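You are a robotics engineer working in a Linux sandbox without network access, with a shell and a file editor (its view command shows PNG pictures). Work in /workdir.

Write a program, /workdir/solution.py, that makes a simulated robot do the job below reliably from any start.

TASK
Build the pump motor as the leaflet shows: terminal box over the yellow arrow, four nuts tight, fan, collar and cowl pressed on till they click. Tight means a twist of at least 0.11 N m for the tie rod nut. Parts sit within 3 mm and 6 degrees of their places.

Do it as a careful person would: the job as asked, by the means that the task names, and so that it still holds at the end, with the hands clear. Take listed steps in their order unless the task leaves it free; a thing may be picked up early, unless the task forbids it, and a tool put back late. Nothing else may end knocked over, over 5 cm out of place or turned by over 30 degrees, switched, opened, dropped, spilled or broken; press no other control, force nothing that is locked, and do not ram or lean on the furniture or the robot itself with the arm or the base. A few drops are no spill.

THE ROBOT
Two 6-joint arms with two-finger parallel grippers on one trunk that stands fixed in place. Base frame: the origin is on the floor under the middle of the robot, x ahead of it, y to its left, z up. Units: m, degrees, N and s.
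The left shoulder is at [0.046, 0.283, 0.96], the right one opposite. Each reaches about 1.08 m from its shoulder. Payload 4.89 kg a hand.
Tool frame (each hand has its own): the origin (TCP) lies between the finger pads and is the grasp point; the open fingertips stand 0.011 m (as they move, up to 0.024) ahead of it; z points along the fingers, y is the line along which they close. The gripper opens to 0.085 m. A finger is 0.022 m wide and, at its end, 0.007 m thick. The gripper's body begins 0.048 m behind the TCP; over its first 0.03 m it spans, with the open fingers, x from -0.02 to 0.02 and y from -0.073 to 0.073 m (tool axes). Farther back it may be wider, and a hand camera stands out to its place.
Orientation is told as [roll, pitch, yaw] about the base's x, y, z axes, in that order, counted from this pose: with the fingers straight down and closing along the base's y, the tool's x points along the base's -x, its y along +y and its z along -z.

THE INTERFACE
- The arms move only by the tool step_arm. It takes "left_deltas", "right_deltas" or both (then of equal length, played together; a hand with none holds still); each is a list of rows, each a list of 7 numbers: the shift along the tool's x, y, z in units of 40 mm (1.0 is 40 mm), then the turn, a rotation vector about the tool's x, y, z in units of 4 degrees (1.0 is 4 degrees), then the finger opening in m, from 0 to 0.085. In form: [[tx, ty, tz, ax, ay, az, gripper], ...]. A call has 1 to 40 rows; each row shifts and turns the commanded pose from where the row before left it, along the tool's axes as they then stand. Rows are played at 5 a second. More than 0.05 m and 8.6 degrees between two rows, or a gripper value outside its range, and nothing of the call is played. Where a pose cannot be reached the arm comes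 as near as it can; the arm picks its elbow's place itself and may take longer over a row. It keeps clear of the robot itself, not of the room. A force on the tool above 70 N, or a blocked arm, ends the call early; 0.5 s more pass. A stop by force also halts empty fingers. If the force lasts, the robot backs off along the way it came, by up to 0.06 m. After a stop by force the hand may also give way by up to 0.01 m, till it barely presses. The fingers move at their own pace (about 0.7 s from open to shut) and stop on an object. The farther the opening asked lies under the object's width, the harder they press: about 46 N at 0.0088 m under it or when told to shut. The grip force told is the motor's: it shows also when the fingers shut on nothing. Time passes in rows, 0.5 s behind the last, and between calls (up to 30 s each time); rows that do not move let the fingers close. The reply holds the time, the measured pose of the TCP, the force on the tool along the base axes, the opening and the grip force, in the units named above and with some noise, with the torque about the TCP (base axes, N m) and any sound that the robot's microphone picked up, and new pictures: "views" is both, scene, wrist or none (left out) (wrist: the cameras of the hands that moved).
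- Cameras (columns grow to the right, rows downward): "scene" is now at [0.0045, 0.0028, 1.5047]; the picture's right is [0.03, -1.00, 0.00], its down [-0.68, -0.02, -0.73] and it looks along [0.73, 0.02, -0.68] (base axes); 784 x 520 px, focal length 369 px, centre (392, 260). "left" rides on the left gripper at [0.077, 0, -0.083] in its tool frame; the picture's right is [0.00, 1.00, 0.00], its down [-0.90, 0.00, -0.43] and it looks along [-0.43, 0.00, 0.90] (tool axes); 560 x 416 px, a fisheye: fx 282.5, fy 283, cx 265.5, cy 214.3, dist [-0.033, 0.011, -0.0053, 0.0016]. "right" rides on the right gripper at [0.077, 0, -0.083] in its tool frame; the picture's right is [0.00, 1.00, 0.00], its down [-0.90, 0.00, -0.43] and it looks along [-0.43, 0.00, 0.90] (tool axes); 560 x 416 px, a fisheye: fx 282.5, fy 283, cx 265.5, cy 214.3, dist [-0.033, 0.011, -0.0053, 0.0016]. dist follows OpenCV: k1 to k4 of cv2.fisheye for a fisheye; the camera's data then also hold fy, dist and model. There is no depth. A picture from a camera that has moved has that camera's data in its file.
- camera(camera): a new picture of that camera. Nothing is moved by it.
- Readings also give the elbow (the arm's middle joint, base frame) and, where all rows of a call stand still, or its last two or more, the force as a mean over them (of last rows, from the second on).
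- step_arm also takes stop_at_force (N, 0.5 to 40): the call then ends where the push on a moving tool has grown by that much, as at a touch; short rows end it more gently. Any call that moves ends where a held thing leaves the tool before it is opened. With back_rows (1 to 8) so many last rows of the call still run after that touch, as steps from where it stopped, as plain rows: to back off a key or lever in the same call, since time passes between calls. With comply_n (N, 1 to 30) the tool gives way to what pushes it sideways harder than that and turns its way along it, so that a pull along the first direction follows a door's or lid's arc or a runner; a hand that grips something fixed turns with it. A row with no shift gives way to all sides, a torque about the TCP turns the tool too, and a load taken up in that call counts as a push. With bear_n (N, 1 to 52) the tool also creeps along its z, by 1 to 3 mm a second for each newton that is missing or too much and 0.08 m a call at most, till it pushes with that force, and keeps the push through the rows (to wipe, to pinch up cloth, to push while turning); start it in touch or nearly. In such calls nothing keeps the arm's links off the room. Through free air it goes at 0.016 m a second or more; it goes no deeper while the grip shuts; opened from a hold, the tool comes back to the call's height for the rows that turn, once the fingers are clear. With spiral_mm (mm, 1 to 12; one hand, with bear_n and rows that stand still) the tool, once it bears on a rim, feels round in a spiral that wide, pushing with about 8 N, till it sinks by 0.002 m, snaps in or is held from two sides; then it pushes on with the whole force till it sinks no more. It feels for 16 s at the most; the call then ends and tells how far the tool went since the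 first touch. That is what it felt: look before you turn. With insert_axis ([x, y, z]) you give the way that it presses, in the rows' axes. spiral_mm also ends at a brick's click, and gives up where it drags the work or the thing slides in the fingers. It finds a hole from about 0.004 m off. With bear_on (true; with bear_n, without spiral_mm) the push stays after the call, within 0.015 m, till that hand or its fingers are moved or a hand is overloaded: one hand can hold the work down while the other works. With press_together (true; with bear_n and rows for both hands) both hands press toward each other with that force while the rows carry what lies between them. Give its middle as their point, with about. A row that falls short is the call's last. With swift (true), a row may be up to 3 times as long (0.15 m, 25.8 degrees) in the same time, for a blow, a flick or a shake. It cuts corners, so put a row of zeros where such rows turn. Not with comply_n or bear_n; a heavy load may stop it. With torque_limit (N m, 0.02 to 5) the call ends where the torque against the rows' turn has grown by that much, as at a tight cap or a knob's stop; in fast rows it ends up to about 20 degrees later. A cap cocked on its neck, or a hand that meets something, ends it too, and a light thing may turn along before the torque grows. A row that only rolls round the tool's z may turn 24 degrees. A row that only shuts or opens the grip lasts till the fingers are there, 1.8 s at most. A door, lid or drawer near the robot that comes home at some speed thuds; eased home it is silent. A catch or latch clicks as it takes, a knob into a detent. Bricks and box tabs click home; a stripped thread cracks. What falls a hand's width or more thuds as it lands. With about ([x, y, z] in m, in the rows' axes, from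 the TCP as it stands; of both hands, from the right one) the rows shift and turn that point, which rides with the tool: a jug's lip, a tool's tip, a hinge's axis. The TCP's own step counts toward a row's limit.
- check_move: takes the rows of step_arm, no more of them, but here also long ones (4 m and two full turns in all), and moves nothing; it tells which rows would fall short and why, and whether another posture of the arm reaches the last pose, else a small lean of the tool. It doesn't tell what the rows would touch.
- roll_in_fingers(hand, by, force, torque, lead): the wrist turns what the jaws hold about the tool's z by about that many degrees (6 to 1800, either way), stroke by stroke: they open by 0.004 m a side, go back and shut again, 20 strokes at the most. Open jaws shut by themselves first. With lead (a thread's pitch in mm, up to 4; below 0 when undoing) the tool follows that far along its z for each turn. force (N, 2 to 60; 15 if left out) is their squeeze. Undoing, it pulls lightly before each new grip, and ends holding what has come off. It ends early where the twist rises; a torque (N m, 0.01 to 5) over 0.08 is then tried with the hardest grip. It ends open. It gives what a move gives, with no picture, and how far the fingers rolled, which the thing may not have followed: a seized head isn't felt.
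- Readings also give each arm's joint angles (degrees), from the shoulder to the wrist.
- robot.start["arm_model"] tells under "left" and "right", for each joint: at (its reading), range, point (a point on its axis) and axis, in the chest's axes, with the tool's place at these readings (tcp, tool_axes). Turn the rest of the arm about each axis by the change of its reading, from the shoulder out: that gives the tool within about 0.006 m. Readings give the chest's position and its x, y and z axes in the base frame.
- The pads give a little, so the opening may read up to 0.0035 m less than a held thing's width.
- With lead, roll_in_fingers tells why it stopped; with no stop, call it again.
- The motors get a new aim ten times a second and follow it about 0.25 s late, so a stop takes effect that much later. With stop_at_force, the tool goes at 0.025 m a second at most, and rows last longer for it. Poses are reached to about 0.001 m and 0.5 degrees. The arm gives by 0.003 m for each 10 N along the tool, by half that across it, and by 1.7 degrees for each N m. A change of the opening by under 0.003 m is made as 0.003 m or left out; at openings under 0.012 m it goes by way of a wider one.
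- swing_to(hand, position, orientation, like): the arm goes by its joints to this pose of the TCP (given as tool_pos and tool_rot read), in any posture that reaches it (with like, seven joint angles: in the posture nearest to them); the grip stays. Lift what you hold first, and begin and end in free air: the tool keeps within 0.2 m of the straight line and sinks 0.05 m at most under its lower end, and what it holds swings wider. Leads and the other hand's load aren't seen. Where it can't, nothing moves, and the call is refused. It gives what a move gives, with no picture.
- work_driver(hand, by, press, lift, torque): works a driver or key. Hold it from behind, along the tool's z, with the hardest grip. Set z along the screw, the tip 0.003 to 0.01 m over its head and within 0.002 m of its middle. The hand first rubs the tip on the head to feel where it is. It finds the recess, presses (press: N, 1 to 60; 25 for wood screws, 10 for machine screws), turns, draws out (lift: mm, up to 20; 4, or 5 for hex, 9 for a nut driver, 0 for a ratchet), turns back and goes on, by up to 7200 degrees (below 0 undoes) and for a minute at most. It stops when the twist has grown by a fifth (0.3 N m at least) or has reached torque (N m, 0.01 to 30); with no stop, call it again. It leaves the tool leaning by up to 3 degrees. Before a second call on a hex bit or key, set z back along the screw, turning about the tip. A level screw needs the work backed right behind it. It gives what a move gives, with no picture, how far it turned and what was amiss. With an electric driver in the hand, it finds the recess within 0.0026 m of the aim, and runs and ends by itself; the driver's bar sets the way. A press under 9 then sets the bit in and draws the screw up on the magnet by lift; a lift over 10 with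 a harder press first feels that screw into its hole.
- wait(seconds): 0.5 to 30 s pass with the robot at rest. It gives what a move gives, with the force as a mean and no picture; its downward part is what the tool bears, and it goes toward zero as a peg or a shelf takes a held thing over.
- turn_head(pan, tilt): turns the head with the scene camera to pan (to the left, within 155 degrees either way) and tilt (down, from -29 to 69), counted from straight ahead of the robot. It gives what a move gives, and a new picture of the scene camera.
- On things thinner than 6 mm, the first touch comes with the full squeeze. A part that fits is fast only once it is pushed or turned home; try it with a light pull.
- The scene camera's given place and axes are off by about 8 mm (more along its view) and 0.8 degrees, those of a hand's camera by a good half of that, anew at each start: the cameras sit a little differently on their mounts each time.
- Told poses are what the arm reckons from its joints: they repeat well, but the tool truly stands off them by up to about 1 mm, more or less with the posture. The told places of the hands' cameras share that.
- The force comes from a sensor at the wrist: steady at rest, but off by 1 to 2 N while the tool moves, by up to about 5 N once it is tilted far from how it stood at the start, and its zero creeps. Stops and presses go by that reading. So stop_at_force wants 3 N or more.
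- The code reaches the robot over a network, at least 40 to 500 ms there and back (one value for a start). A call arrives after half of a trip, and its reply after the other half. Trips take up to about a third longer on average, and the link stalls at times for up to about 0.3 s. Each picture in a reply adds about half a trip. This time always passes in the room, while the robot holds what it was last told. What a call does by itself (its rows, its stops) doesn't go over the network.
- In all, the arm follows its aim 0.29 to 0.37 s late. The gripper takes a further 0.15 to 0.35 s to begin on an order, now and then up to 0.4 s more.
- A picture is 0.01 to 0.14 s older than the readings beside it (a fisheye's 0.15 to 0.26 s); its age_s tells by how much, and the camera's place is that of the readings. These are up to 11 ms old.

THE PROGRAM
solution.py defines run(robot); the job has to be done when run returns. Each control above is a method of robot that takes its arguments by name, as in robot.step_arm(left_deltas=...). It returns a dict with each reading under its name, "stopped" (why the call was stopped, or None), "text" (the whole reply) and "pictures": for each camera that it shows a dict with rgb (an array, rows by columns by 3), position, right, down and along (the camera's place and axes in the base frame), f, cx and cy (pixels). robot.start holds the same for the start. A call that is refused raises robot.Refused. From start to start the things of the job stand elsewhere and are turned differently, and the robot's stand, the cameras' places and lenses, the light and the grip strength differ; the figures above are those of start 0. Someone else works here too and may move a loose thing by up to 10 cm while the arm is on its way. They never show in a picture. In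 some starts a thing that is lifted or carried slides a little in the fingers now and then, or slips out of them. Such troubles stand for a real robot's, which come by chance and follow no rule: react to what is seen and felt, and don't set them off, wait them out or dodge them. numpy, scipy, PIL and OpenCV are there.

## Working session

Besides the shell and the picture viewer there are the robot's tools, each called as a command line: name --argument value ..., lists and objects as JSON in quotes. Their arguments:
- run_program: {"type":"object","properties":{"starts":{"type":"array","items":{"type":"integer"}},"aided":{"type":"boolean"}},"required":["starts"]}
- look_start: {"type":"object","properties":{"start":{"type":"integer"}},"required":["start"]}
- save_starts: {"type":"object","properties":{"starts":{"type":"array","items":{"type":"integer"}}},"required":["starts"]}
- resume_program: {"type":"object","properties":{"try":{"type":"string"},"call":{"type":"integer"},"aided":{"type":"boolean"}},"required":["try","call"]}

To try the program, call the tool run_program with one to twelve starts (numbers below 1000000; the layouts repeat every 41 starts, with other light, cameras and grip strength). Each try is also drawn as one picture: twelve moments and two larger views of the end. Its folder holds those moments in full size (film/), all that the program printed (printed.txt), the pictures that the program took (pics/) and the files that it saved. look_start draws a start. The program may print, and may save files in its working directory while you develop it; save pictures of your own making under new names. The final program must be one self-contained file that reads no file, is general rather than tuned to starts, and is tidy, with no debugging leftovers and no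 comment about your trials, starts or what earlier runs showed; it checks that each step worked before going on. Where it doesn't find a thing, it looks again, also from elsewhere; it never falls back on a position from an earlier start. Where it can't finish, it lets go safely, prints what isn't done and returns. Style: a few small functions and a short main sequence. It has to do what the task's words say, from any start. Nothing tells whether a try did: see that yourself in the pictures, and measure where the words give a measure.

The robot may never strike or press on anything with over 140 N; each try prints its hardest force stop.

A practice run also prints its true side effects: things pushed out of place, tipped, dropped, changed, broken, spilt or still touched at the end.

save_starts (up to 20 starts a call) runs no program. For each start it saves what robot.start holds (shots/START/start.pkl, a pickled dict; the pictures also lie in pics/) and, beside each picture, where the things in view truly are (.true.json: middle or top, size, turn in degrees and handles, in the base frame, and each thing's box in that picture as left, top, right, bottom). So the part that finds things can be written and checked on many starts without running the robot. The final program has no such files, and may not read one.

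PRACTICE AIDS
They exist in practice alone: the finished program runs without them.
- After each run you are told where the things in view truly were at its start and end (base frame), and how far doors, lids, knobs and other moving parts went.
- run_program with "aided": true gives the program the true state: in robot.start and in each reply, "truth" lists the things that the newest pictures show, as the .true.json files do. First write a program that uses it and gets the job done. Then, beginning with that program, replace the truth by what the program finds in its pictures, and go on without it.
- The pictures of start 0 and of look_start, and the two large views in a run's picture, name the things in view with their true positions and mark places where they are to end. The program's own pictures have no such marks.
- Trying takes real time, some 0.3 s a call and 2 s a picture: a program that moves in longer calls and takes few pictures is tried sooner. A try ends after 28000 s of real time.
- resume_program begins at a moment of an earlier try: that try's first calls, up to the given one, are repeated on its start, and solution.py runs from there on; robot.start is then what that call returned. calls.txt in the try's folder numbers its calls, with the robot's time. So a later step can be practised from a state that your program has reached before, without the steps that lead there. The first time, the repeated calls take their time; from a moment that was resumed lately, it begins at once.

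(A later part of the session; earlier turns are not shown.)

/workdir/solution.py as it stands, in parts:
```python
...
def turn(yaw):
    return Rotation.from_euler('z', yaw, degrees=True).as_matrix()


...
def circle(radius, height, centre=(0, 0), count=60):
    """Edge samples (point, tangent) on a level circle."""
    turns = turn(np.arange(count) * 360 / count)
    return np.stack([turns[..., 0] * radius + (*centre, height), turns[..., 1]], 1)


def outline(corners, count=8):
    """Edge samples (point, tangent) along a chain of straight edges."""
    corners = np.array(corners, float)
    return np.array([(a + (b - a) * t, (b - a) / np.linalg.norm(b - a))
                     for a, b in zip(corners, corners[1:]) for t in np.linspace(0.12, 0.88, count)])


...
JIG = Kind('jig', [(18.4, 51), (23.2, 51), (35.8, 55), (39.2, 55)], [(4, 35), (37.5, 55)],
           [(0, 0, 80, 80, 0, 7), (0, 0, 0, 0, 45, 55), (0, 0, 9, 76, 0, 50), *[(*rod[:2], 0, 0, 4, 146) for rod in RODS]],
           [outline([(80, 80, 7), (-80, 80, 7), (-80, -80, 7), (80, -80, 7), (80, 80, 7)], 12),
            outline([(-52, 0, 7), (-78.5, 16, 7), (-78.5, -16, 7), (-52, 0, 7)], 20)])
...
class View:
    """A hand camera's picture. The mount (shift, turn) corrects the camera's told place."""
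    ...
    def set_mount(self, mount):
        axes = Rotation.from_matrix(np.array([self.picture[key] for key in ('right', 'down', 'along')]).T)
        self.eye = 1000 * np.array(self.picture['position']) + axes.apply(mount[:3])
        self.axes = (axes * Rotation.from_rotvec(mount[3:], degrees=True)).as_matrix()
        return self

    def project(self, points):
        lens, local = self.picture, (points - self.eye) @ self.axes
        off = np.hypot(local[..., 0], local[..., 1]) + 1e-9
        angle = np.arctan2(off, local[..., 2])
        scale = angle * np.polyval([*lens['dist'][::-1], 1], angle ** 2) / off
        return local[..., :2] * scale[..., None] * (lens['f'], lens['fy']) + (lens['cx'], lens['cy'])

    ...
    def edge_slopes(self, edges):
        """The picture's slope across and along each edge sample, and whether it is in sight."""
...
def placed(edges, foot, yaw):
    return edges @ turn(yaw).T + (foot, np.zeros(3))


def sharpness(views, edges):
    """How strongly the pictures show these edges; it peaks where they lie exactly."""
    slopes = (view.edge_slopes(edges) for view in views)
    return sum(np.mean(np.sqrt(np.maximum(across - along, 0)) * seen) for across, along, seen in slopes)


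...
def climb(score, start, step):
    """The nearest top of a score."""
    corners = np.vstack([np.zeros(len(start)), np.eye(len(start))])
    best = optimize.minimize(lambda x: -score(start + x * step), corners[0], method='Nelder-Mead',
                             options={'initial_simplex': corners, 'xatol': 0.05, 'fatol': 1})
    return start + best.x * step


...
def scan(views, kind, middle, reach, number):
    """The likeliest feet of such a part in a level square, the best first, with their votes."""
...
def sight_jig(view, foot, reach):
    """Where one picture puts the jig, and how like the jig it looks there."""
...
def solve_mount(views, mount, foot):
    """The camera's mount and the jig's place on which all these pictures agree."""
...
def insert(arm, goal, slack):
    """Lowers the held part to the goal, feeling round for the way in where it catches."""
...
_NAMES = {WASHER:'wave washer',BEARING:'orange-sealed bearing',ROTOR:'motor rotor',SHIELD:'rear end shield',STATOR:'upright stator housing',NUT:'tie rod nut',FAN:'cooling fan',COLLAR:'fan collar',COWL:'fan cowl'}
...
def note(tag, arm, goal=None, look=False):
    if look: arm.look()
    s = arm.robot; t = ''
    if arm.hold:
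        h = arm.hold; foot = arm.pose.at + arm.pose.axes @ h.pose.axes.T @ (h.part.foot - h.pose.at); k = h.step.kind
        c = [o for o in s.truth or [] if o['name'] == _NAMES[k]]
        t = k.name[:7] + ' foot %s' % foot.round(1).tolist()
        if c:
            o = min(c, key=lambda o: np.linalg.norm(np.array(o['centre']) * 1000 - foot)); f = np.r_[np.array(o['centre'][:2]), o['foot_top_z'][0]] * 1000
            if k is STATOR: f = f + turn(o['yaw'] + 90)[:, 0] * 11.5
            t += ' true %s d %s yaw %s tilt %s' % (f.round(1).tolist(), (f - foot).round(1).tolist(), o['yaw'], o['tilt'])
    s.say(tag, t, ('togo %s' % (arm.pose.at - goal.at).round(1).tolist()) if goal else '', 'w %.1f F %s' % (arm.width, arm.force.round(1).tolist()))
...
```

View /workdir/pics/fing.png

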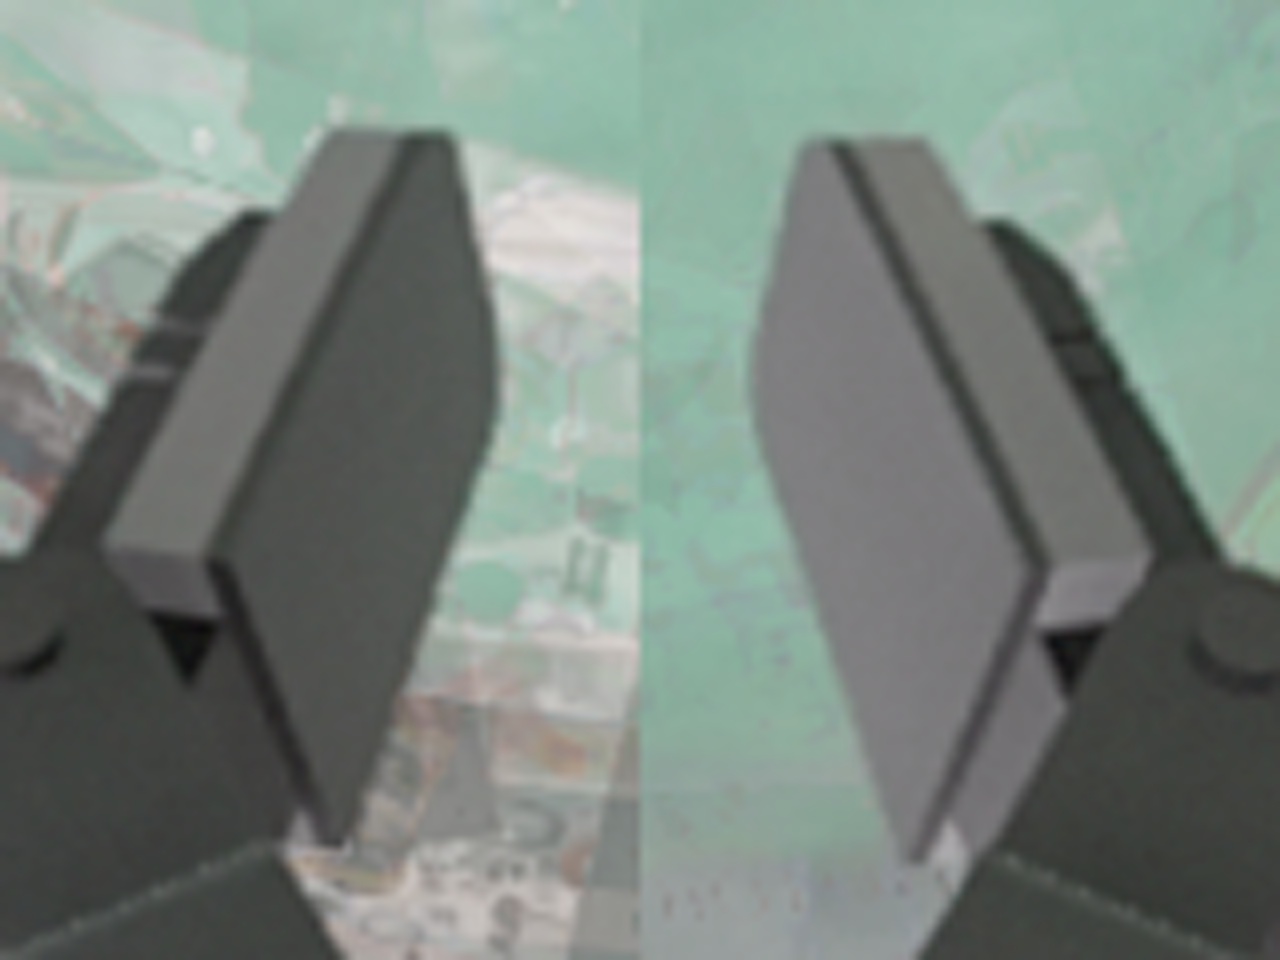

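```bash
cd /workdir; cat > dev/cases.py <<'EOF'
import sys, pickle, glob, numpy as np
sys.path.insert(0, '/workdir')
import solution as S
out = []
for d in sorted(glob.glob('runs/029_*')):
    log = pickle.load(open(d + '/log.pkl','rb'))
    for side in ('left', 'right'):
        es = [e for e in log if e['side'] == side]
        cal = [e for e in es if e['tag'] in ('survey', 'cal')]
        views = [S.View(e['pic'], np.zeros(6)) for e in cal]
        mount, foot = np.zeros(6), np.array([850., 40, 740])
        for _ in range(2): mount, foot = S.solve_mount(views[2:], mount, foot)
        sights = [(i, *S.sight_jig(v.set_mount(mount), foot, 25)) for i, v in enumerate(views) if i >= 2]
        seen = [(i, (at + S.JIG.top - views[i].eye) @ views[i].axes) for i, at, like in sights if like > 0.55]
        out.append(dict(run=d, side=side, mount=mount, foot=foot, cal=cal, seen=seen, parts=[e for e in es if e['tag'][:3] in ('far', 'nea')]))
        print(d, side, mount.round(2), foot.round(1), len(seen), np.mean([e['R'].T @ (np.array(e['pic']['position']) - e['p']) for e in cal], 0).round(4)*1000, flush=True)
pickle.dump(out, open('dev/cases.pkl', 'wb'))
EOF
python dev/cases.py
```

```text
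runs/029_start0 left [-1.   -5.31 -3.08 -0.09  0.1  -0.22] [850.6  40.2 738.3] 8 [ 76.9   0.6 -82.8]
runs/029_start0 right [ 1.8  -0.93 -5.12 -0.12 -0.32  0.16] [848.6  39.9 740. ] 7 [ 77.   -0.2 -83.3]
runs/029_start1 left [ 0.79  3.51  3.39 -0.05  0.09 -0.03] [850.3  39.3 739.8] 8 [ 77.3  -0.1 -82.9]
runs/029_start1 right [-1.54 -0.49 -0.56 -0.14 -0.51  0.12] [849.9  39.7 741.2] 7 [ 76.7  -0.2 -83.1]
runs/029_start12 left [-2.19  0.21 -6.3  -0.7   0.31  0.02] [848.6  39.4 740.5] 8 [ 77.3  -0.2 -82.8]
runs/029_start12 right [-5.37 -1.3  -4.58  0.1   0.04  0.62] [850.2  39.1 741.1] 7 [ 76.6   0.  -83.1]
runs/029_start16 left [ 3.7   1.44  3.5  -0.23  0.06 -0.2 ] [849.6  39.5 740.1] 8 [ 77.4  -0.3 -82.9]
runs/029_start16 right [ 0.25 -0.59  0.93 -0.01 -0.04 -0.57] [849.9  39.9 739.7] 7 [ 76.5  -0.2 -83.2]
runs/029_start2 left [-1.13 -1.65 -7.65 -0.27  0.31 -0.32] [849.1  38.7 738.9] 8 [ 77.2  -0.6 -82.8]
runs/029_start2 right [ 0.29  3.59 -5.08 -0.08 -0.05 -0.29] [849.6  40.  740.4] 7 [ 76.5  -0.  -83.2]
runs/029_start20 left [-1.22 -0.24 -1.26  0.08  0.52 -0.16] [850.3  38.4 739. ] 8 [ 77.   -0.7 -82.7]
runs/029_start20 right [ 3.32  2.17  0.49 -0.09 -0.02  0.08] [850.2  39.8 739.8] 7 [ 76.5   0.1 -83.3]
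runs/029_start25 left [-1.2  -3.03  9.57  0.01  0.03  0.24] [849.7  40.4 739.6] 8 [ 77.3   0.4 -82.8]
runs/029_start25 right [-1.06  1.83  4.34  0.04  0.14 -0.27] [848.8  40.5 741.2] 7 [ 76.9  -0.2 -83.3]
runs/029_start3 left [-1.17  1.13 -3.33 -0.07 -0.11  0.53] [849.2  39.4 739.9] 8 [ 77.5  -0.5 -82.8]
runs/029_start3 right [ 1.56 -1.93 11.   -0.08 -0.24 -0.36] [849.6  40.6 740.8] 7 [ 76.5  -0.1 -83.2]
runs/029_start31 left [-4.01  0.63  5.78 -0.22  0.1  -0.4 ] [849.8  38.3 739.7] 8 [ 77.   -0.4 -82.9]
runs/029_start31 right [ 2.68 -2.24  1.02  0.15  0.32 -0.05] [849.8  40.2 740.5] 7 [ 76.5   0.1 -83.1]
runs/029_start37 left [-0.47  3.39 -1.35 -0.26  0.44 -0.09] [850.9  39.  739.4] 8 [ 76.4   0.  -82.5]
runs/029_start37 right [ 4.02  1.37  1.81 -0.05  0.03 -0.02] [849.6  40.  742. ] 7 [ 76.9   0.3 -83.3]
runs/029_start4 left [-3.43 -6.42  1.11 -0.24 -0.08 -0.12] [849.8  39.1 738.8] 8 [ 77.3  -0.6 -82.8]
runs/029_start4 right [-0.92 -3.09  3.38  0.05 -0.01  0.01] [850.4  39.4 740.7] 7 [ 76.6  -0.1 -83.2]
runs/029_start8 left [ 1.9  -1.06 -2.67 -0.03  0.02  0.24] [849.8  39.2 739.9] 8 [ 77.1  -0.4 -82.8]
runs/029_start8 right [-2.94 -1.95 -4.15 -0.03 -0.26  0.38] [849.5  40.2 741.9] 7 [ 76.6   0.  -83.2]
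```

```bash
cd /workdir; cat > dev/padfit.py <<'EOF'
import sys, pickle, numpy as np, cv2
sys.path.insert(0, '/workdir')
import solution as S
cases = pickle.load(open('dev/cases.pkl','rb'))
def pad(p):
    a1, a2, yo, xs, xf = p; t = 10.8
    return np.vstack([S.outline([(xs, yo, t-11), (xs, yo, t-2)], 8), S.outline([(a1, yo, t), (a1, 42.5, t), (-a2, 42.5, t)], 10), S.outline([(-xf, 42.5, t-5), (-xf, 42.5, t-25)], 10)])
for c in cases:
    e = c['cal'][-1]; pic = dict(e['pic']); pic['rgb'] = np.mean([x['pic']['rgb'] for x in c['cal']], 0)
    v = S.View(pic, c['mount']); v.shows = lambda p: np.ones(p.shape[:-1], bool)
    off = np.mean([x['R'].T @ (np.array(x['pic']['position']) - x['p']) for x in c['cal']], 0)*1000
    c['v'], c['R'], c['p'] = v, e['R'], 1000*np.array(e['pic']['position']) - e['R'] @ off
def edges(c, p, s, x): return pad(p) * (1, s, 1) @ c['R'].T + (c['p'] + x @ c['v'].axes.T[:2], np.zeros(3))
p = np.array([8.5, 8, 49.5, 10.5, 10.5])
G = np.mgrid[-4:4.1:0.5, -4:4.1:0.5].reshape(2, -1).T
for it in range(3):
    for c in cases:
        for s in (1, -1):
            f = lambda x: S.sharpness([c['v']], edges(c, p, s, x))
            c[s] = S.climb(f, max(G, key=f), 0.3); c['s%d' % s] = f(c[s])
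    p = S.climb(lambda p: sum(S.sharpness([c['v']], edges(c, p, s, c[s])) for c in cases for s in (1, -1)), p, 0.5)
    X = np.array([[*c[1], *c[-1]] for c in cases]); print(p.round(2), X.mean(0).round(2), X.std(0).round(2), np.mean([c['s1'] for c in cases]))
for c in cases: print(c['run'][-7:], c['side'], c[1].round(1), c[-1].round(1), round(c['s1'], 2), round(c['s-1'], 2), c['foot'][2].round(1))
tiles = []
for c in cases[:6]:
    im = cv2.resize(c['v'].picture['rgb'].astype(np.uint8), None, fx=3, fy=3, interpolation=cv2.INTER_CUBIC)
    for s in (1, -1):
        for q in c['v'].project(edges(c, p, s, c[s])[:, 0]): cv2.circle(im, tuple(int(round(k*3+1)) for k in q), 1, (255,0,0), -1)
    tiles.append(np.hstack([im[720:1110, 360:600], im[720:1110, 1000:1240]]))
cv2.imwrite('pics/fing.png', np.vstack([np.hstack(tiles[:3]), np.hstack(tiles[3:])])[..., ::-1])
EOF
python dev/padfit.py
```

```text
[ 8.56  8.3  49.24 10.67 10.63] [ 0.52 -0.15  0.03 -0.01] [0.76 0.82 0.71 0.91] 1.1410492510972692
[ 8.59  8.47 49.17 10.69 10.73] [ 0.59 -0.12 -0.03  0.02] [0.75 0.82 0.71 0.91] 1.1491723733378623
[ 8.6   8.47 49.16 10.69 10.76] [ 0.63 -0.1  -0.07  0.03] [0.75 0.82 0.71 0.9 ] 1.1513686875420912
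_start0 left [ 0.1 -1.1] [ 0.3 -1.2] 1.0 1.46 738.3
_start0 right [1.  0.4] [0.6 0.4] 0.88 1.26 740.0
_start1 left [0.2 0.5] [-0.7  0.6] 1.25 1.51 739.8
_start1 right [1.1 0.5] [0.1 0.6] 1.09 1.4 741.2
start12 left [ 0.4 -0.5] [-0.4 -0.1] 1.33 1.71 740.5
start12 right [0.2 0.2] [-0.6  0.1] 1.0 1.47 741.1
start16 left [-0.1 -0.4] [-1.  -0.5] 1.18 1.56 740.1
start16 right [ 0.7 -0.7] [ 0.8 -0.4] 1.18 1.37 739.7
_start2 left [-0.6 -1.3] [-1.1 -1.3] 1.12 1.51 738.9
_start2 right [0.8 0.3] [0.6 0.6] 1.1 1.25 740.4
start20 left [-0.6 -1.6] [-0.5 -1.5] 1.28 1.62 739.0
start20 right [ 0.8 -0.4] [ 0.7 -0.2] 1.23 1.5 739.8
start25 left [ 1.2 -1.3] [ 1.  -0.9] 1.31 1.64 739.6
start25 right [1.1 0.1] [-0.   0.1] 1.12 1.38 741.2
_start3 left [-0.1 -0.3] [-1.  0.] 1.24 1.49 739.9
_start3 right [1.1 1.3] [0.3 1.7] 1.26 1.41 740.8
start31 left [ 0.3 -0.2] [-0.8 -0.3] 1.08 1.36 739.7
start31 right [1.5 0.2] [0.7 0.4] 1.06 1.21 740.5
start37 left [ 0.4 -0. ] [-0.8 -0.4] 1.11 1.42 739.4
start37 right [2.7 1.5] [1.1 2. ] 1.09 1.22 742.0
_start4 left [ 0.1 -1.3] [-0.7 -1.3] 1.11 1.4 738.8
_start4 right [1.1 0.8] [0.5 0.9] 1.27 1.52 740.7
_start8 left [-0.2  0.1] [-0.8 -0. ] 1.29 1.56 739.9
_start8 right [1.7 1.1] [0.3 1.3] 1.03 1.27 741.9
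```

View /workdir/pics/fing.png

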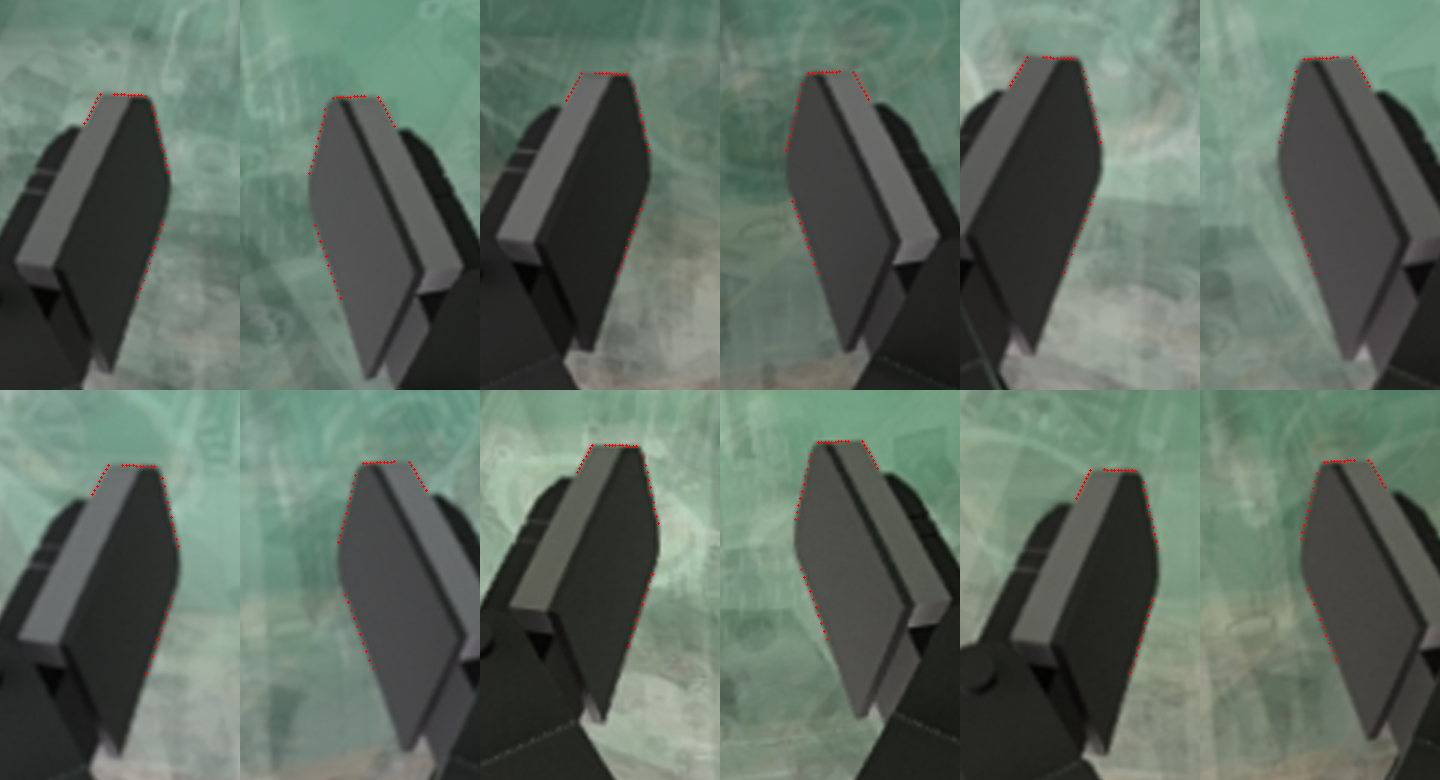

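```bash
cd /workdir; cat > dev/padcal.py <<'EOF'
import sys, pickle, numpy as np, cv2, time
sys.path.insert(0, '/workdir')
import solution as S
from scipy import optimize
cases = pickle.load(open('dev/cases.pkl','rb'))
KN = {v: k for k, v in S._NAMES.items()}
PAD = np.vstack([S.outline([(10.7, 49.5, 0), (10.7, 49.5, 9)]), S.outline([(8.6, 49.5, 10.8), (8.6, 42.8, 10.8), (-8.5, 42.8, 10.8)]), S.outline([(-10.8, 42.8, 6), (-10.8, 42.8, -14)])])
G = np.mgrid[-4:4.1:0.5, -4:4.1:0.5].reshape(2, -1).T
def sight_pad(view, side):
    edges = PAD * (1, side, 1) @ view.R.T + (view.p, np.zeros(3))
    def score(x):
        across, along, _ = view.edge_slopes(edges + (x @ view.axes.T[:2], np.zeros(3)))
        return np.sqrt(np.maximum(across - along, 0)).sum()
    middle = edges[:, 0].mean(0)
    return middle, (middle - view.eye) @ view.axes + (*S.climb(score, max(G, key=score), 0.3), 0)
res = {}
for c in cases:
    views = [S.View(e['pic'], c['mount']) for e in c['cal']]
    for v, e in zip(views, c['cal']): v.R, v.p = e['R'], 1000 * e['p']
    pads = [(v, *sight_pad(v, s)) for v in views[4:] for s in (1, -1)]
    def misses(x):
        errors = [x[:3] / 5, x[3:6] / 0.35]
        for view, point, seen in [(views[i], x[6:] + S.JIG.top, s) for i, s in c['seen']] + pads:
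            view.set_mount(x[:6])
            miss, ray = (point - view.eye) @ view.axes - seen, seen / np.linalg.norm(seen)
            errors.append((miss - 0.9 * ray * (miss @ ray)) / 0.3)
        return np.concatenate(errors)
    x = optimize.least_squares(misses, np.r_[c['mount'], c['foot']], loss='soft_l1').x
    c['mount2'], c['foot2'] = x[:6], x[6:]
    print(c['run'][-7:], c['side'][0], c['foot'].round(1), x[6:].round(1), (x[:6] - c['mount']).round(1), np.abs(misses(x)[6:]).max().round(1), flush=True)
    for a, b in zip(c['parts'][::2], c['parts'][1::2]):
        k = KN[b['tag'][5:]]; tip = b['p'] + b['R'][:, 2] * 0.06
        o = min([o for o in b['truth'] if o['name'] == b['tag'][5:]], key=lambda o: np.linalg.norm(np.array(o['centre'][:2]) - tip[:2]), default=None)
        if o is None: continue
        t = np.r_[np.array(o['centre'][:2]), o['foot_top_z'][0]] * 1000
        if k is S.STATOR: t = t + S.turn(o['yaw'] + 90)[:, 0] * 11.5
        for tag, m, jf in (('old', c['mount'], c['foot']), ('new', x[:6], x[6:])):
            vs = [S.View(e['pic'], m, 1000 * e['w']) for e in (a, b)]
            z0 = jf[2] + k.stand
            f0 = S.scan(vs[-1:], k, np.r_[t[:2], z0], 8, 1)[0][0]
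            free = S.climb(lambda at: S.sharpness(vs, S.placed(k.circles, at, 0)), f0, 0.6)
            lev = np.r_[S.climb(lambda xy: S.sharpness(vs, S.placed(k.circles, np.r_[xy, z0], 0)), f0[:2], 0.5), z0]
            for t2, f in (('free', free), ('level', lev)):
                if np.linalg.norm(f - t) < 6: res.setdefault((c['side'], k.name, tag, t2), []).append(f - t - (jf - (850, 40, 740)))
pickle.dump(cases, open('dev/cases.pkl', 'wb'))
for side in ('left', 'right'):
    for key in ('foot', 'foot2'):
        F = np.array([c[key] for c in cases if c['side'] == side]); print(side, key, F.mean(0).round(2), F.std(0).round(2))
for k in sorted(res): print(k, len(res[k]), np.mean(res[k], 0).round(1), np.std(res[k], 0).round(1))
EOF
python dev/padcal.py
```

```text
_start0 l [850.6  40.2 738.3] [850.6  40.2 739.2] [ 0.   0.8 -0.8  0.  -0.   0.1] 13.9
_start0 r [848.6  39.9 740. ] [848.7  39.8 740.5] [-1.4 -1.1  0.2 -0.3  0.3  0. ] 1.8
_start1 l [850.3  39.3 739.8] [850.4  39.5 739.3] [ 0.7 -0.6  0.5 -0.1 -0.1 -0.1] 4.3
_start1 r [849.9  39.7 741.2] [849.9  39.7 741.2] [-1.  -0.5  0.6 -0.1  0.2  0. ] 1.0
start12 l [848.6  39.4 740.5] [848.7  39.6 741.1] [ 0.3  0.3  0.2 -0.  -0.   0.1] 3.7
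start12 r [850.2  39.1 741.1] [850.2  39.2 740.7] [ 0.2  0.1  0.4  0.1 -0.  -0. ] 2.7
start16 l [849.6  39.5 740.1] [849.7  39.6 740.2] [ 1.1  0.6  0.3  0.1 -0.2 -0.1] 2.5
start16 r [849.9  39.9 739.7] [850.   39.7 740.7] [-1.2  0.  -0.5 -0.2  0.3  0. ] 1.6
_start2 l [849.1  38.7 738.9] [849.4  38.9 739.8] [ 1.3  1.3 -0.3  0.1 -0.2 -0.1] 3.5
_start2 r [849.6  40.  740.4] [849.7  40.  741. ] [-1.7 -1.3 -0.3 -0.4  0.4  0.1] 1.4
start20 l [850.3  38.4 739. ] [850.4  38.6 740.3] [ 0.8  1.3 -0.9  0.1 -0.1 -0. ] 3.2
start20 r [850.2  39.8 739.8] [850.2  39.8 740.5] [-1.1 -0.2 -0.2 -0.1  0.3 -0. ] 1.7
start25 l [849.7  40.4 739.6] [849.6  40.2 739.9] [-1.4  1.2 -0.5  0.2  0.3  0.2] 4.7
start25 r [848.8  40.5 741.2] [848.8  40.4 741.4] [-0.9  0.4  0.6  0.1  0.2  0. ] 2.1
_start3 l [849.2  39.4 739.9] [849.3  39.6 740.1] [ 1.   0.1  0.2 -0.  -0.2 -0. ] 3.4
_start3 r [849.6  40.6 740.8] [849.6  40.6 740.3] [-1.4 -2.   0.7 -0.4  0.3  0.1] 1.6
start31 l [849.8  38.3 739.7] [849.9  38.3 739.8] [ 0.7  0.5  0.2  0.1 -0.1 -0.1] 3.1
start31 r [849.8  40.2 740.5] [849.8  40.1 740.5] [-1.8 -0.6  0.8 -0.1  0.4  0.1] 1.7
start37 l [850.9  39.  739.4] [850.9  39.  739.4] [ 0.2  1.   0.8  0.3 -0.  -0.1] 4.0
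start37 r [849.6  40.  742. ] [849.6  39.8 741.6] [-3.6 -2.8  1.6 -0.6  0.8  0.1] 1.7
_start4 l [849.8  39.1 738.8] [849.9  39.2 739.6] [ 0.8  1.4 -0.1  0.2 -0.2 -0. ] 4.5
_start4 r [850.4  39.4 740.7] [850.4  39.3 740.7] [-1.5 -1.3  0.4 -0.3  0.3  0. ] 1.6
_start8 l [849.8  39.2 739.9] [849.8  39.4 739.9] [ 0.8 -0.4  0.2 -0.1 -0.1 -0.1] 3.8
_start8 r [849.5  40.2 741.9] [849.5  40.2 741.2] [-1.8 -1.4  1.4 -0.2  0.4  0.1] 1.3
left foot [849.8   39.24 739.47] [0.62 0.59 0.6 ]
left foot2 [849.89  39.32 739.88] [0.59 0.54 0.5 ]
right foot [849.68  39.96 740.79] [0.53 0.4  0.72]
right foot2 [849.71  39.89 740.85] [0.52 0.39 0.39]
('left', 'bearing', 'new', 'free') 12 [-0.7  0.3 -0. ] [0.3 0.4 0.4]
('left', 'bearing', 'new', 'level') 12 [-0.7  0.3  0. ] [0.2 0.4 0. ]
('left', 'bearing', 'old', 'free') 12 [-0.9  0.1  0.1] [0.4 0.3 0.5]
('left', 'bearing', 'old', 'level') 12 [-0.9  0.1  0. ] [0.4 0.3 0. ]
('left', 'rear end shield', 'new', 'free') 12 [-0.7  0.1  0.4] [0.5 0.4 0.5]
('left', 'rear end shield', 'new', 'level') 12 [-0.4  0.   0. ] [0.3 0.4 0. ]
('left', 'rear end shield', 'old', 'free') 12 [-0.7 -0.1  0.4] [0.4 0.3 0.5]
('left', 'rear end shield', 'old', 'level') 12 [-0.5 -0.1  0. ] [0.3 0.2 0. ]
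('left', 'rotor', 'new', 'free') 12 [-1.2 -0.1 -0.1] [0.2 0.2 0.4]
('left', 'rotor', 'new', 'level') 12 [-1.2 -0.1  0. ] [0.2 0.2 0. ]
('left', 'rotor', 'old', 'free') 12 [-1.1 -0.2 -0.3] [0.3 0.1 0.5]
('left', 'rotor', 'old', 'level') 12 [-1.4 -0.2  0. ] [0.3 0.1 0. ]
('left', 'wave washer', 'new', 'free') 12 [-0.2  0.4 -0.4] [0.2 0.2 0.4]
('left', 'wave washer', 'new', 'level') 12 [-0.4  0.4  0. ] [0.2 0.2 0. ]
('left', 'wave washer', 'old', 'free') 12 [-0.4  0.3 -0.4] [0.3 0.2 0.4]
('left', 'wave washer', 'old', 'level') 12 [-0.6  0.3  0. ] [0.3 0.2 0. ]
('right', 'collar', 'new', 'free') 12 [ 0.8  0.  -1.7] [0.8 0.4 1.1]
('right', 'collar', 'new', 'level') 12 [-0.5 -0.   0. ] [0.3 0.4 0. ]
('right', 'collar', 'old', 'free') 12 [ 0.1  0.4 -0.3] [0.4 0.5 0.7]
('right', 'collar', 'old', 'level') 12 [-0.1  0.4  0. ] [0.4 0.5 0. ]
('right', 'cowl', 'new', 'free') 12 [-0.8  0.4 -1.3] [0.6 0.3 0.3]
('right', 'cowl', 'new', 'level') 12 [-2.3  0.4  0. ] [0.6 0.2 0. ]
('right', 'cowl', 'old', 'free') 12 [-1.   0.8 -0.8] [0.7 0.3 0.4]
('right', 'cowl', 'old', 'level') 12 [-1.9  0.8  0. ] [0.8 0.3 0. ]
('right', 'fan', 'new', 'free') 11 [-0.1  0.6 -0.6] [0.8 1.  0.4]
('right', 'fan', 'new', 'level') 11 [-0.7  0.6  0. ] [0.7 1.1 0. ]
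('right', 'fan', 'old', 'free') 11 [-0.5  0.9  0.2] [0.7 1.  0.4]
('right', 'fan', 'old', 'level') 12 [-0.7  0.6  0. ] [1.4 1.5 0. ]
('right', 'nut', 'new', 'free') 24 [ 0.3  0.1 -1.1] [0.7 0.3 1.2]
('right', 'nut', 'new', 'level') 24 [-0.5  0.1  0. ] [0.4 0.3 0. ]
('right', 'nut', 'old', 'free') 24 [-0.3  0.4  0.3] [0.8 0.4 1.3]
('right', 'nut', 'old', 'level') 24 [-0.1  0.4  0. ] [0.5 0.4 0. ]
('right', 'stator housing', 'new', 'free') 12 [-0.1  0.3 -1.6] [0.5 0.4 0.5]
('right', 'stator housing', 'new', 'level') 12 [-1.4  0.4  0. ] [0.3 0.5 0. ]
('right', 'stator housing', 'old', 'free') 12 [-0.2  0.7 -1.1] [0.3 0.5 0.4]
('right', 'stator housing', 'old', 'level') 12 [-1.   0.7  0. ] [0.4 0.6 0. ]
```

```bash
cd /workdir; grep -n "camera(" -B3 -A6 runs/029_start0/solution.py | sed -n 1,50p; python - <<'EOF'
import pickle, numpy as np
cases = pickle.load(open('dev/cases.pkl','rb'))
for c in cases[2:4]:
    for e in c['cal'] + c['parts']:
        A = np.array([e['pic'][k] for k in ('right','down','along')]).T
        print(c['side'], e['tag'][:9], (A.T @ (np.array(e['pic']['position']) - e['p'])*1000).round(1), ((np.array(e['pic']['position']) - e['p'] - e['R'] @ (.077,0,-.083))*1000).round(1), e['pic']['position'], e['pic'].get('age_s'))
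EOF
```

```text
50-    def jaw(s, w, n=1):
51-        s.grip = w; return s.play(s.still(n), free=False)
52-    def hold(s, n=3, **kw): return s.play(s.still(n), free=False, **kw)
53:    def look(s): return s.robot.camera(camera=s.side)['pictures'][s.side]
54-    def show(s, tag):
55-        extra = {k: v for k, v in s.r.items() if not k.startswith(('left_', 'right_', 'chest', 'head', 'left joints', 'right joints')) and k not in ('text', 'stopped', 'time_s', 'pictures', 'truth', 'arm_model')}
56-        print(tag, mm(s.p), 'err', mm(s.p - s.aim), s.r[s.side + '_tool_rot'], 'w', s.w, s.r[s.side + '_finger_force'], 'F', s.F.tolist(), 'T', s.T.tolist(), 't', s.r['time_s'], extra or '')
57-TILT = 33
58-def npose(P, yaw):
59-    R = ori(yaw, TILT); return tcp(P - dirn(yaw) * 0.0015, R, 0.01, 0.011), R
--
66-    log = []; seen = {}
67-    def shot(A, tag, p, R):
68-        A.go(p, R, still=2, step=0.048, turn=8.4)
69:        r = robot.camera(camera=A.side); pic = r['pictures'][A.side]
70-        log.append(dict(tag=tag, side=A.side, p=A.p, R=A.R, pic=pic, truth=r.get('truth'), w=A.w))
71-        for t in r.get('truth') or []:
72-            if t['name'] in ('tie rod nut', 'orange-sealed bearing'):
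73-                if not any(np.linalg.norm(np.array(t['centre']) - o['centre']) < 0.005 for o in seen.get(t['name'], [])): seen.setdefault(t['name'], []).append(t)
74-            else: seen[t['name']] = [t]
75-    def part(A, name, k, tilt, far=0.12, near=0.035):
left survey [ 1.000e-01 -3.400e+01 -1.081e+02] [-0.2  0.  -0.1] [0.6    0.3304 1.0505] 0.158
left survey [   0.3  -34.2 -107.9] [-0.2  0.1 -0.4] [0.7994 0.3304 1.0498] 0.186
left survey [   0.6  -34.3 -108.2] [-0.4  0.4 -0.1] [0.7999 0.1201 1.05  ] 0.177
left survey [  -0.   -34.1 -108. ] [-0.2 -0.2 -0.2] [0.5994 0.1197 1.0496] 0.188
left cal [   0.6  -34.  -108.1] [-0.6  0.1 -0.2] [ 0.7841 -0.0544  1.0009] 0.18
left cal [   0.   -34.5 -108.3] [-0.6 -0.1 -0.5] [0.6691 0.0402 0.9488] 0.162
left cal [  -0.2  -34.1 -108.2] [-0.3 -0.3 -0. ] [0.7731 0.04   1.018 ] 0.171
left cal [  -0.6  -34.5 -108.1] [-0.9 -0.1 -0.4] [0.7471 0.1252 0.9902] 0.188
left cal [  -0.5  -33.9 -108.1] [-0.6 -0.1  0.1] [0.8295 0.1535 1.0005] 0.175
left cal [  -0.5  -33.9 -107.9] [-0.6 -0.2 -0.1] [0.8182 0.2181 0.9485] 0.175
left far motor [-1.000e-01 -3.410e+01 -1.083e+02] [-0.5 -0.3 -0. ] [0.7655 0.2395 1.0525] 0.185
left near moto [   0.2  -34.4 -108.2] [-0.6  0.2 -0.4] [0.7716 0.2401 1.0185] 0.19
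left far rear  [   0.   -34.1 -107.9] [-0.2 -0.1 -0.4] [0.6982 0.3565 0.9358] 0.182
left near rear [-1.000e-01 -3.400e+01 -1.083e+02] [-0.3 -0.3  0.1] [0.7164 0.355  0.8633] 0.166
left far wave  [-1.000e-01 -3.440e+01 -1.086e+02] [-0.9 -0.2  0.1] [0.6523 0.3698 0.9593] 0.163
left near wave [   0.   -34.3 -108. ] [-0.5 -0.1 -0.4] [0.6518 0.3701 0.8849] 0.174
left far orang [-1.000e-01 -3.430e+01 -1.082e+02] [-0.6 -0.2 -0.2] [0.6092 0.2158 0.9539] 0.169
left near oran [ 1.000e-01 -3.430e+01 -1.081e+02] [-0.6  0.  -0.3] [0.6098 0.2158 0.8797] 0.169
right survey [-1.000e-01 -3.310e+01 -1.082e+02] [ 0.4 -0.2  0.4] [ 0.6    -0.3304  1.0495] 0.19
right survey [  -0.2  -33.5 -108.2] [ 0.1 -0.2  0.2] [ 0.8    -0.3296  1.0503] 0.188
right survey [-1.000e-01 -3.340e+01 -1.083e+02] [ 0.1 -0.1  0.4] [ 0.8001 -0.12    1.05  ] 0.182
right survey [-1.000e-01 -3.340e+01 -1.079e+02] [ 0.4 -0.1  0.1] [ 0.6005 -0.1199  1.0505] 0.176
right cal [   0.2  -33.3 -108. ] [ 0.4 -0.1  0.3] [0.7349 0.1064 0.9909] 0.197
right cal [  -0.2  -33.5 -107.9] [ 0.3 -0.2  0.3] [0.6692 0.0403 0.9497] 0.202
right cal [-1.000e-01 -3.330e+01 -1.081e+02] [ 0.3 -0.2  0.2] [0.735  0.0393 1.0008] 0.192
right cal [  -0.3  -33.5 -108.2] [ 0.3 -0.2  0.1] [ 0.7564 -0.0546  0.99  ] 0.178
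right cal [  -0.2  -33.7 -108.2] [ 0.2 -0.1  0.1] [ 0.8382 -0.0936  0.9906] 0.176
right cal [  -0.2  -33.2 -107.7] [0.4 0.6 0.2] [ 0.8347 -0.1398  0.9492] 0.197
right far uprig [  -0.2  -33.4 -107.6] [ 0.6 -0.2 -0. ] [ 0.7062 -0.1058  0.9852] 0.177
right near upri [   0.2  -33.2 -108.4] [0.3 0.  0.7] [ 0.7294 -0.1061  0.9154] 0.198
right far fan c [   0.   -33.5 -108.1] [ 0.1 -0.1  0.2] [ 0.8486 -0.3031  0.9271] 0.182
right near fan  [  -0.2  -33.3 -108.1] [ 0.2 -0.3  0.3] [ 0.885  -0.3033  0.8635] 0.196
right far cooli [  -0.2  -33.4 -108.1] [ 0.3 -0.4  0.3] [ 0.7486 -0.355   0.9269] 0.19
right near cool [  -0.   -33.4 -108.4] [ 0.1 -0.2  0.5] [ 0.7737 -0.355   0.8573] 0.181
right far fan c [  -0.   -33.  -108.2] [ 0.5 -0.1  0.5] [ 0.5556 -0.2793  0.935 ] 0.176
right near fan  [ 1.000e-01 -3.360e+01 -1.081e+02] [ 0.1 -0.   0.2] [ 0.5685 -0.2805  0.8616] 0.177
right far tie r [   0.2  -33.1 -107.9] [0.6 0.1 0.3] [ 0.6106 -0.0963  0.9251] 0.172
right near tie  [-1.000e-01 -3.330e+01 -1.078e+02] [ 0.6 -0.   0.1] [ 0.6303 -0.0971  0.8532] 0.183
right far tie r [-1.000e-01 -3.320e+01 -1.078e+02] [ 0.6 -0.1 -0. ] [ 0.5906 -0.1035  0.9526] 0.2
right near tie  [ 1.00e-01 -3.32e+01 -1.08e+02] [ 0.6 -0.   0.2] [ 0.5907 -0.1041  0.8781] 0.18
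```

```bash
cd /workdir; sed -e "s|^res = {}|res = {}\nfor c in cases:\n    for e in c['cal'] + c['parts']:\n        e['pic']['position'] = e['p'] + np.array([e['pic'][k] for k in ('right','down','along')]).T @ (0, -0.0337, -0.1081)|" -e "/pickle.dump/d" dev/padcal.py > dev/padcal2.py; python dev/padcal2.py | grep -v "'old'"
```

```text
_start0 l [850.6  40.2 738.3] [850.3  39.5 739.5] [ 0.9  0.9 -0.7  0.  -0.2  0. ] 15.5
_start0 r [848.6  39.9 740. ] [849.   40.  740.5] [-1.7 -1.4  0.1 -0.5  0.4 -0.1] 1.3
_start1 l [850.3  39.3 739.8] [850.9  39.4 739.9] [ 0.3 -1.4  0.5 -0.3 -0.   0. ] 15.9
_start1 r [849.9  39.7 741.2] [849.7  39.8 741. ] [-1.3 -0.1  0.7 -0.   0.3 -0. ] 0.8
start12 l [848.6  39.4 740.5] [849.3  39.7 740.9] [-0.1 -0.   0.3 -0.1  0.   0.2] 4.0
start12 r [850.2  39.1 741.1] [850.   39.4 740.7] [ 0.2  0.4  0.6  0.1  0.1 -0. ] 1.4
start16 l [849.6  39.5 740.1] [850.3  39.7 740. ] [ 0.5  0.1  0.4  0.1 -0.1 -0.1] 0.8
start16 r [849.9  39.9 739.7] [849.8  39.7 741. ] [-1.5  0.4 -0.5 -0.1  0.3  0. ] 1.9
_start2 l [849.1  38.7 738.9] [849.8  39.5 739.9] [ 0.4  1.2 -0.   0.2 -0.  -0. ] 3.3
_start2 r [849.6  40.  740.4] [849.5  39.9 740.8] [-1.5 -0.8 -0.2 -0.3  0.3  0.1] 1.4
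start20 l [850.3  38.4 739. ] [850.7  39.3 740.5] [-0.1  1.1 -0.6  0.1  0.   0. ] 3.5
start20 r [850.2  39.8 739.8] [850.   39.5 740.9] [-0.9  0.2 -0.3 -0.2  0.2 -0. ] 1.3
start25 l [849.7  40.4 739.6] [849.9  39.6 739.9] [-0.9  0.5 -0.3  0.1  0.2  0.1] 4.3
start25 r [848.8  40.5 741.2] [849.   40.8 741.5] [-1.   0.3  0.6 -0.   0.3 -0. ] 1.3
_start3 l [849.2  39.4 739.9] [850.1  39.9 739.7] [ 0.2 -0.4  0.3 -0.1 -0.   0.1] 9.4
_start3 r [849.6  40.6 740.8] [849.2  40.7 740.4] [-1.7 -1.5  0.8 -0.3  0.5  0. ] 1.4
start31 l [849.8  38.3 739.7] [850.   39.  739.5] [-0.1  0.8  0.5  0.2  0.  -0. ] 3.2
start31 r [849.8  40.2 740.5] [849.5  39.9 740.6] [-1.7 -0.   0.7 -0.1  0.4  0. ] 1.3
start37 l [850.9  39.  739.4] [850.2  39.3 739.8] [ 0.6  1.4  1.3  0.3 -0.1 -0.1] 3.4
start37 r [849.6  40.  742. ] [849.9  39.8 741.4] [-3.1 -2.6  1.6 -0.6  0.7  0.1] 1.5
_start4 l [849.8  39.1 738.8] [850.5  39.9 739.1] [-0.2  1.5  0.1  0.3  0.1  0. ] 4.3
_start4 r [850.4  39.4 740.7] [850.1  39.3 740.9] [-1.7 -1.1  0.4 -0.3  0.4  0. ] 1.3
_start8 l [849.8  39.2 739.9] [850.4  39.7 739.3] [ 0.3 -0.3  0.4  0.  -0.  -0.1] 3.7
_start8 r [849.5  40.2 741.9] [849.3  40.2 741.2] [-1.7 -0.9  1.4 -0.1  0.4  0.1] 1.1
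left foot [849.8   39.24 739.47] [0.62 0.59 0.6 ]
left foot2 [850.2   39.54 739.84] [0.41 0.27 0.48]
right foot [849.68  39.96 740.79] [0.53 0.4  0.72]
right foot2 [849.59  39.92 740.9 ] [0.37 0.44 0.32]
('left', 'bearing', 'new', 'free') 12 [-0.7  0.2 -0.1] [0.4 0.3 0.5]
('left', 'bearing', 'new', 'level') 12 [-0.8  0.2  0. ] [0.2 0.3 0. ]
('left', 'rear end shield', 'new', 'free') 12 [-0.7 -0.1  0.5] [0.3 0.4 0.4]
('left', 'rear end shield', 'new', 'level') 12 [-0.3 -0.1  0. ] [0.3 0.3 0. ]
('left', 'rotor', 'new', 'free') 12 [-1.1 -0.3 -0.1] [0.3 0.1 0.4]
('left', 'rotor', 'new', 'level') 12 [-1.2 -0.3  0. ] [0.1 0.1 0. ]
('left', 'wave washer', 'new', 'free') 12 [-0.2  0.3 -0.6] [0.3 0.2 0.5]
('left', 'wave washer', 'new', 'level') 12 [-0.5  0.3  0. ] [0.2 0.2 0. ]
('right', 'collar', 'new', 'free') 12 [ 0.5 -0.1 -1.2] [0.7 0.4 0.8]
('right', 'collar', 'new', 'level') 12 [-0.4 -0.1  0. ] [0.2 0.4 0. ]
('right', 'cowl', 'new', 'free') 12 [-0.8  0.3 -1.5] [0.5 0.3 0.3]
('right', 'cowl', 'new', 'level') 12 [-2.5  0.4  0. ] [0.5 0.3 0. ]
('right', 'fan', 'new', 'free') 11 [ 0.1  0.6 -0.9] [0.7 1.1 0.3]
('right', 'fan', 'new', 'level') 11 [-0.8  0.6  0. ] [0.8 1.1 0. ]
('right', 'nut', 'new', 'free') 24 [ 0.2  0.  -1.2] [0.8 0.3 1.2]
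('right', 'nut', 'new', 'level') 24 [-0.5  0.   0. ] [0.4 0.3 0. ]
('right', 'stator housing', 'new', 'free') 12 [ 0.1  0.3 -1.8] [0.4 0.4 0.5]
('right', 'stator housing', 'new', 'level') 12 [-1.4  0.3  0. ] [0.2 0.5 0. ]
```

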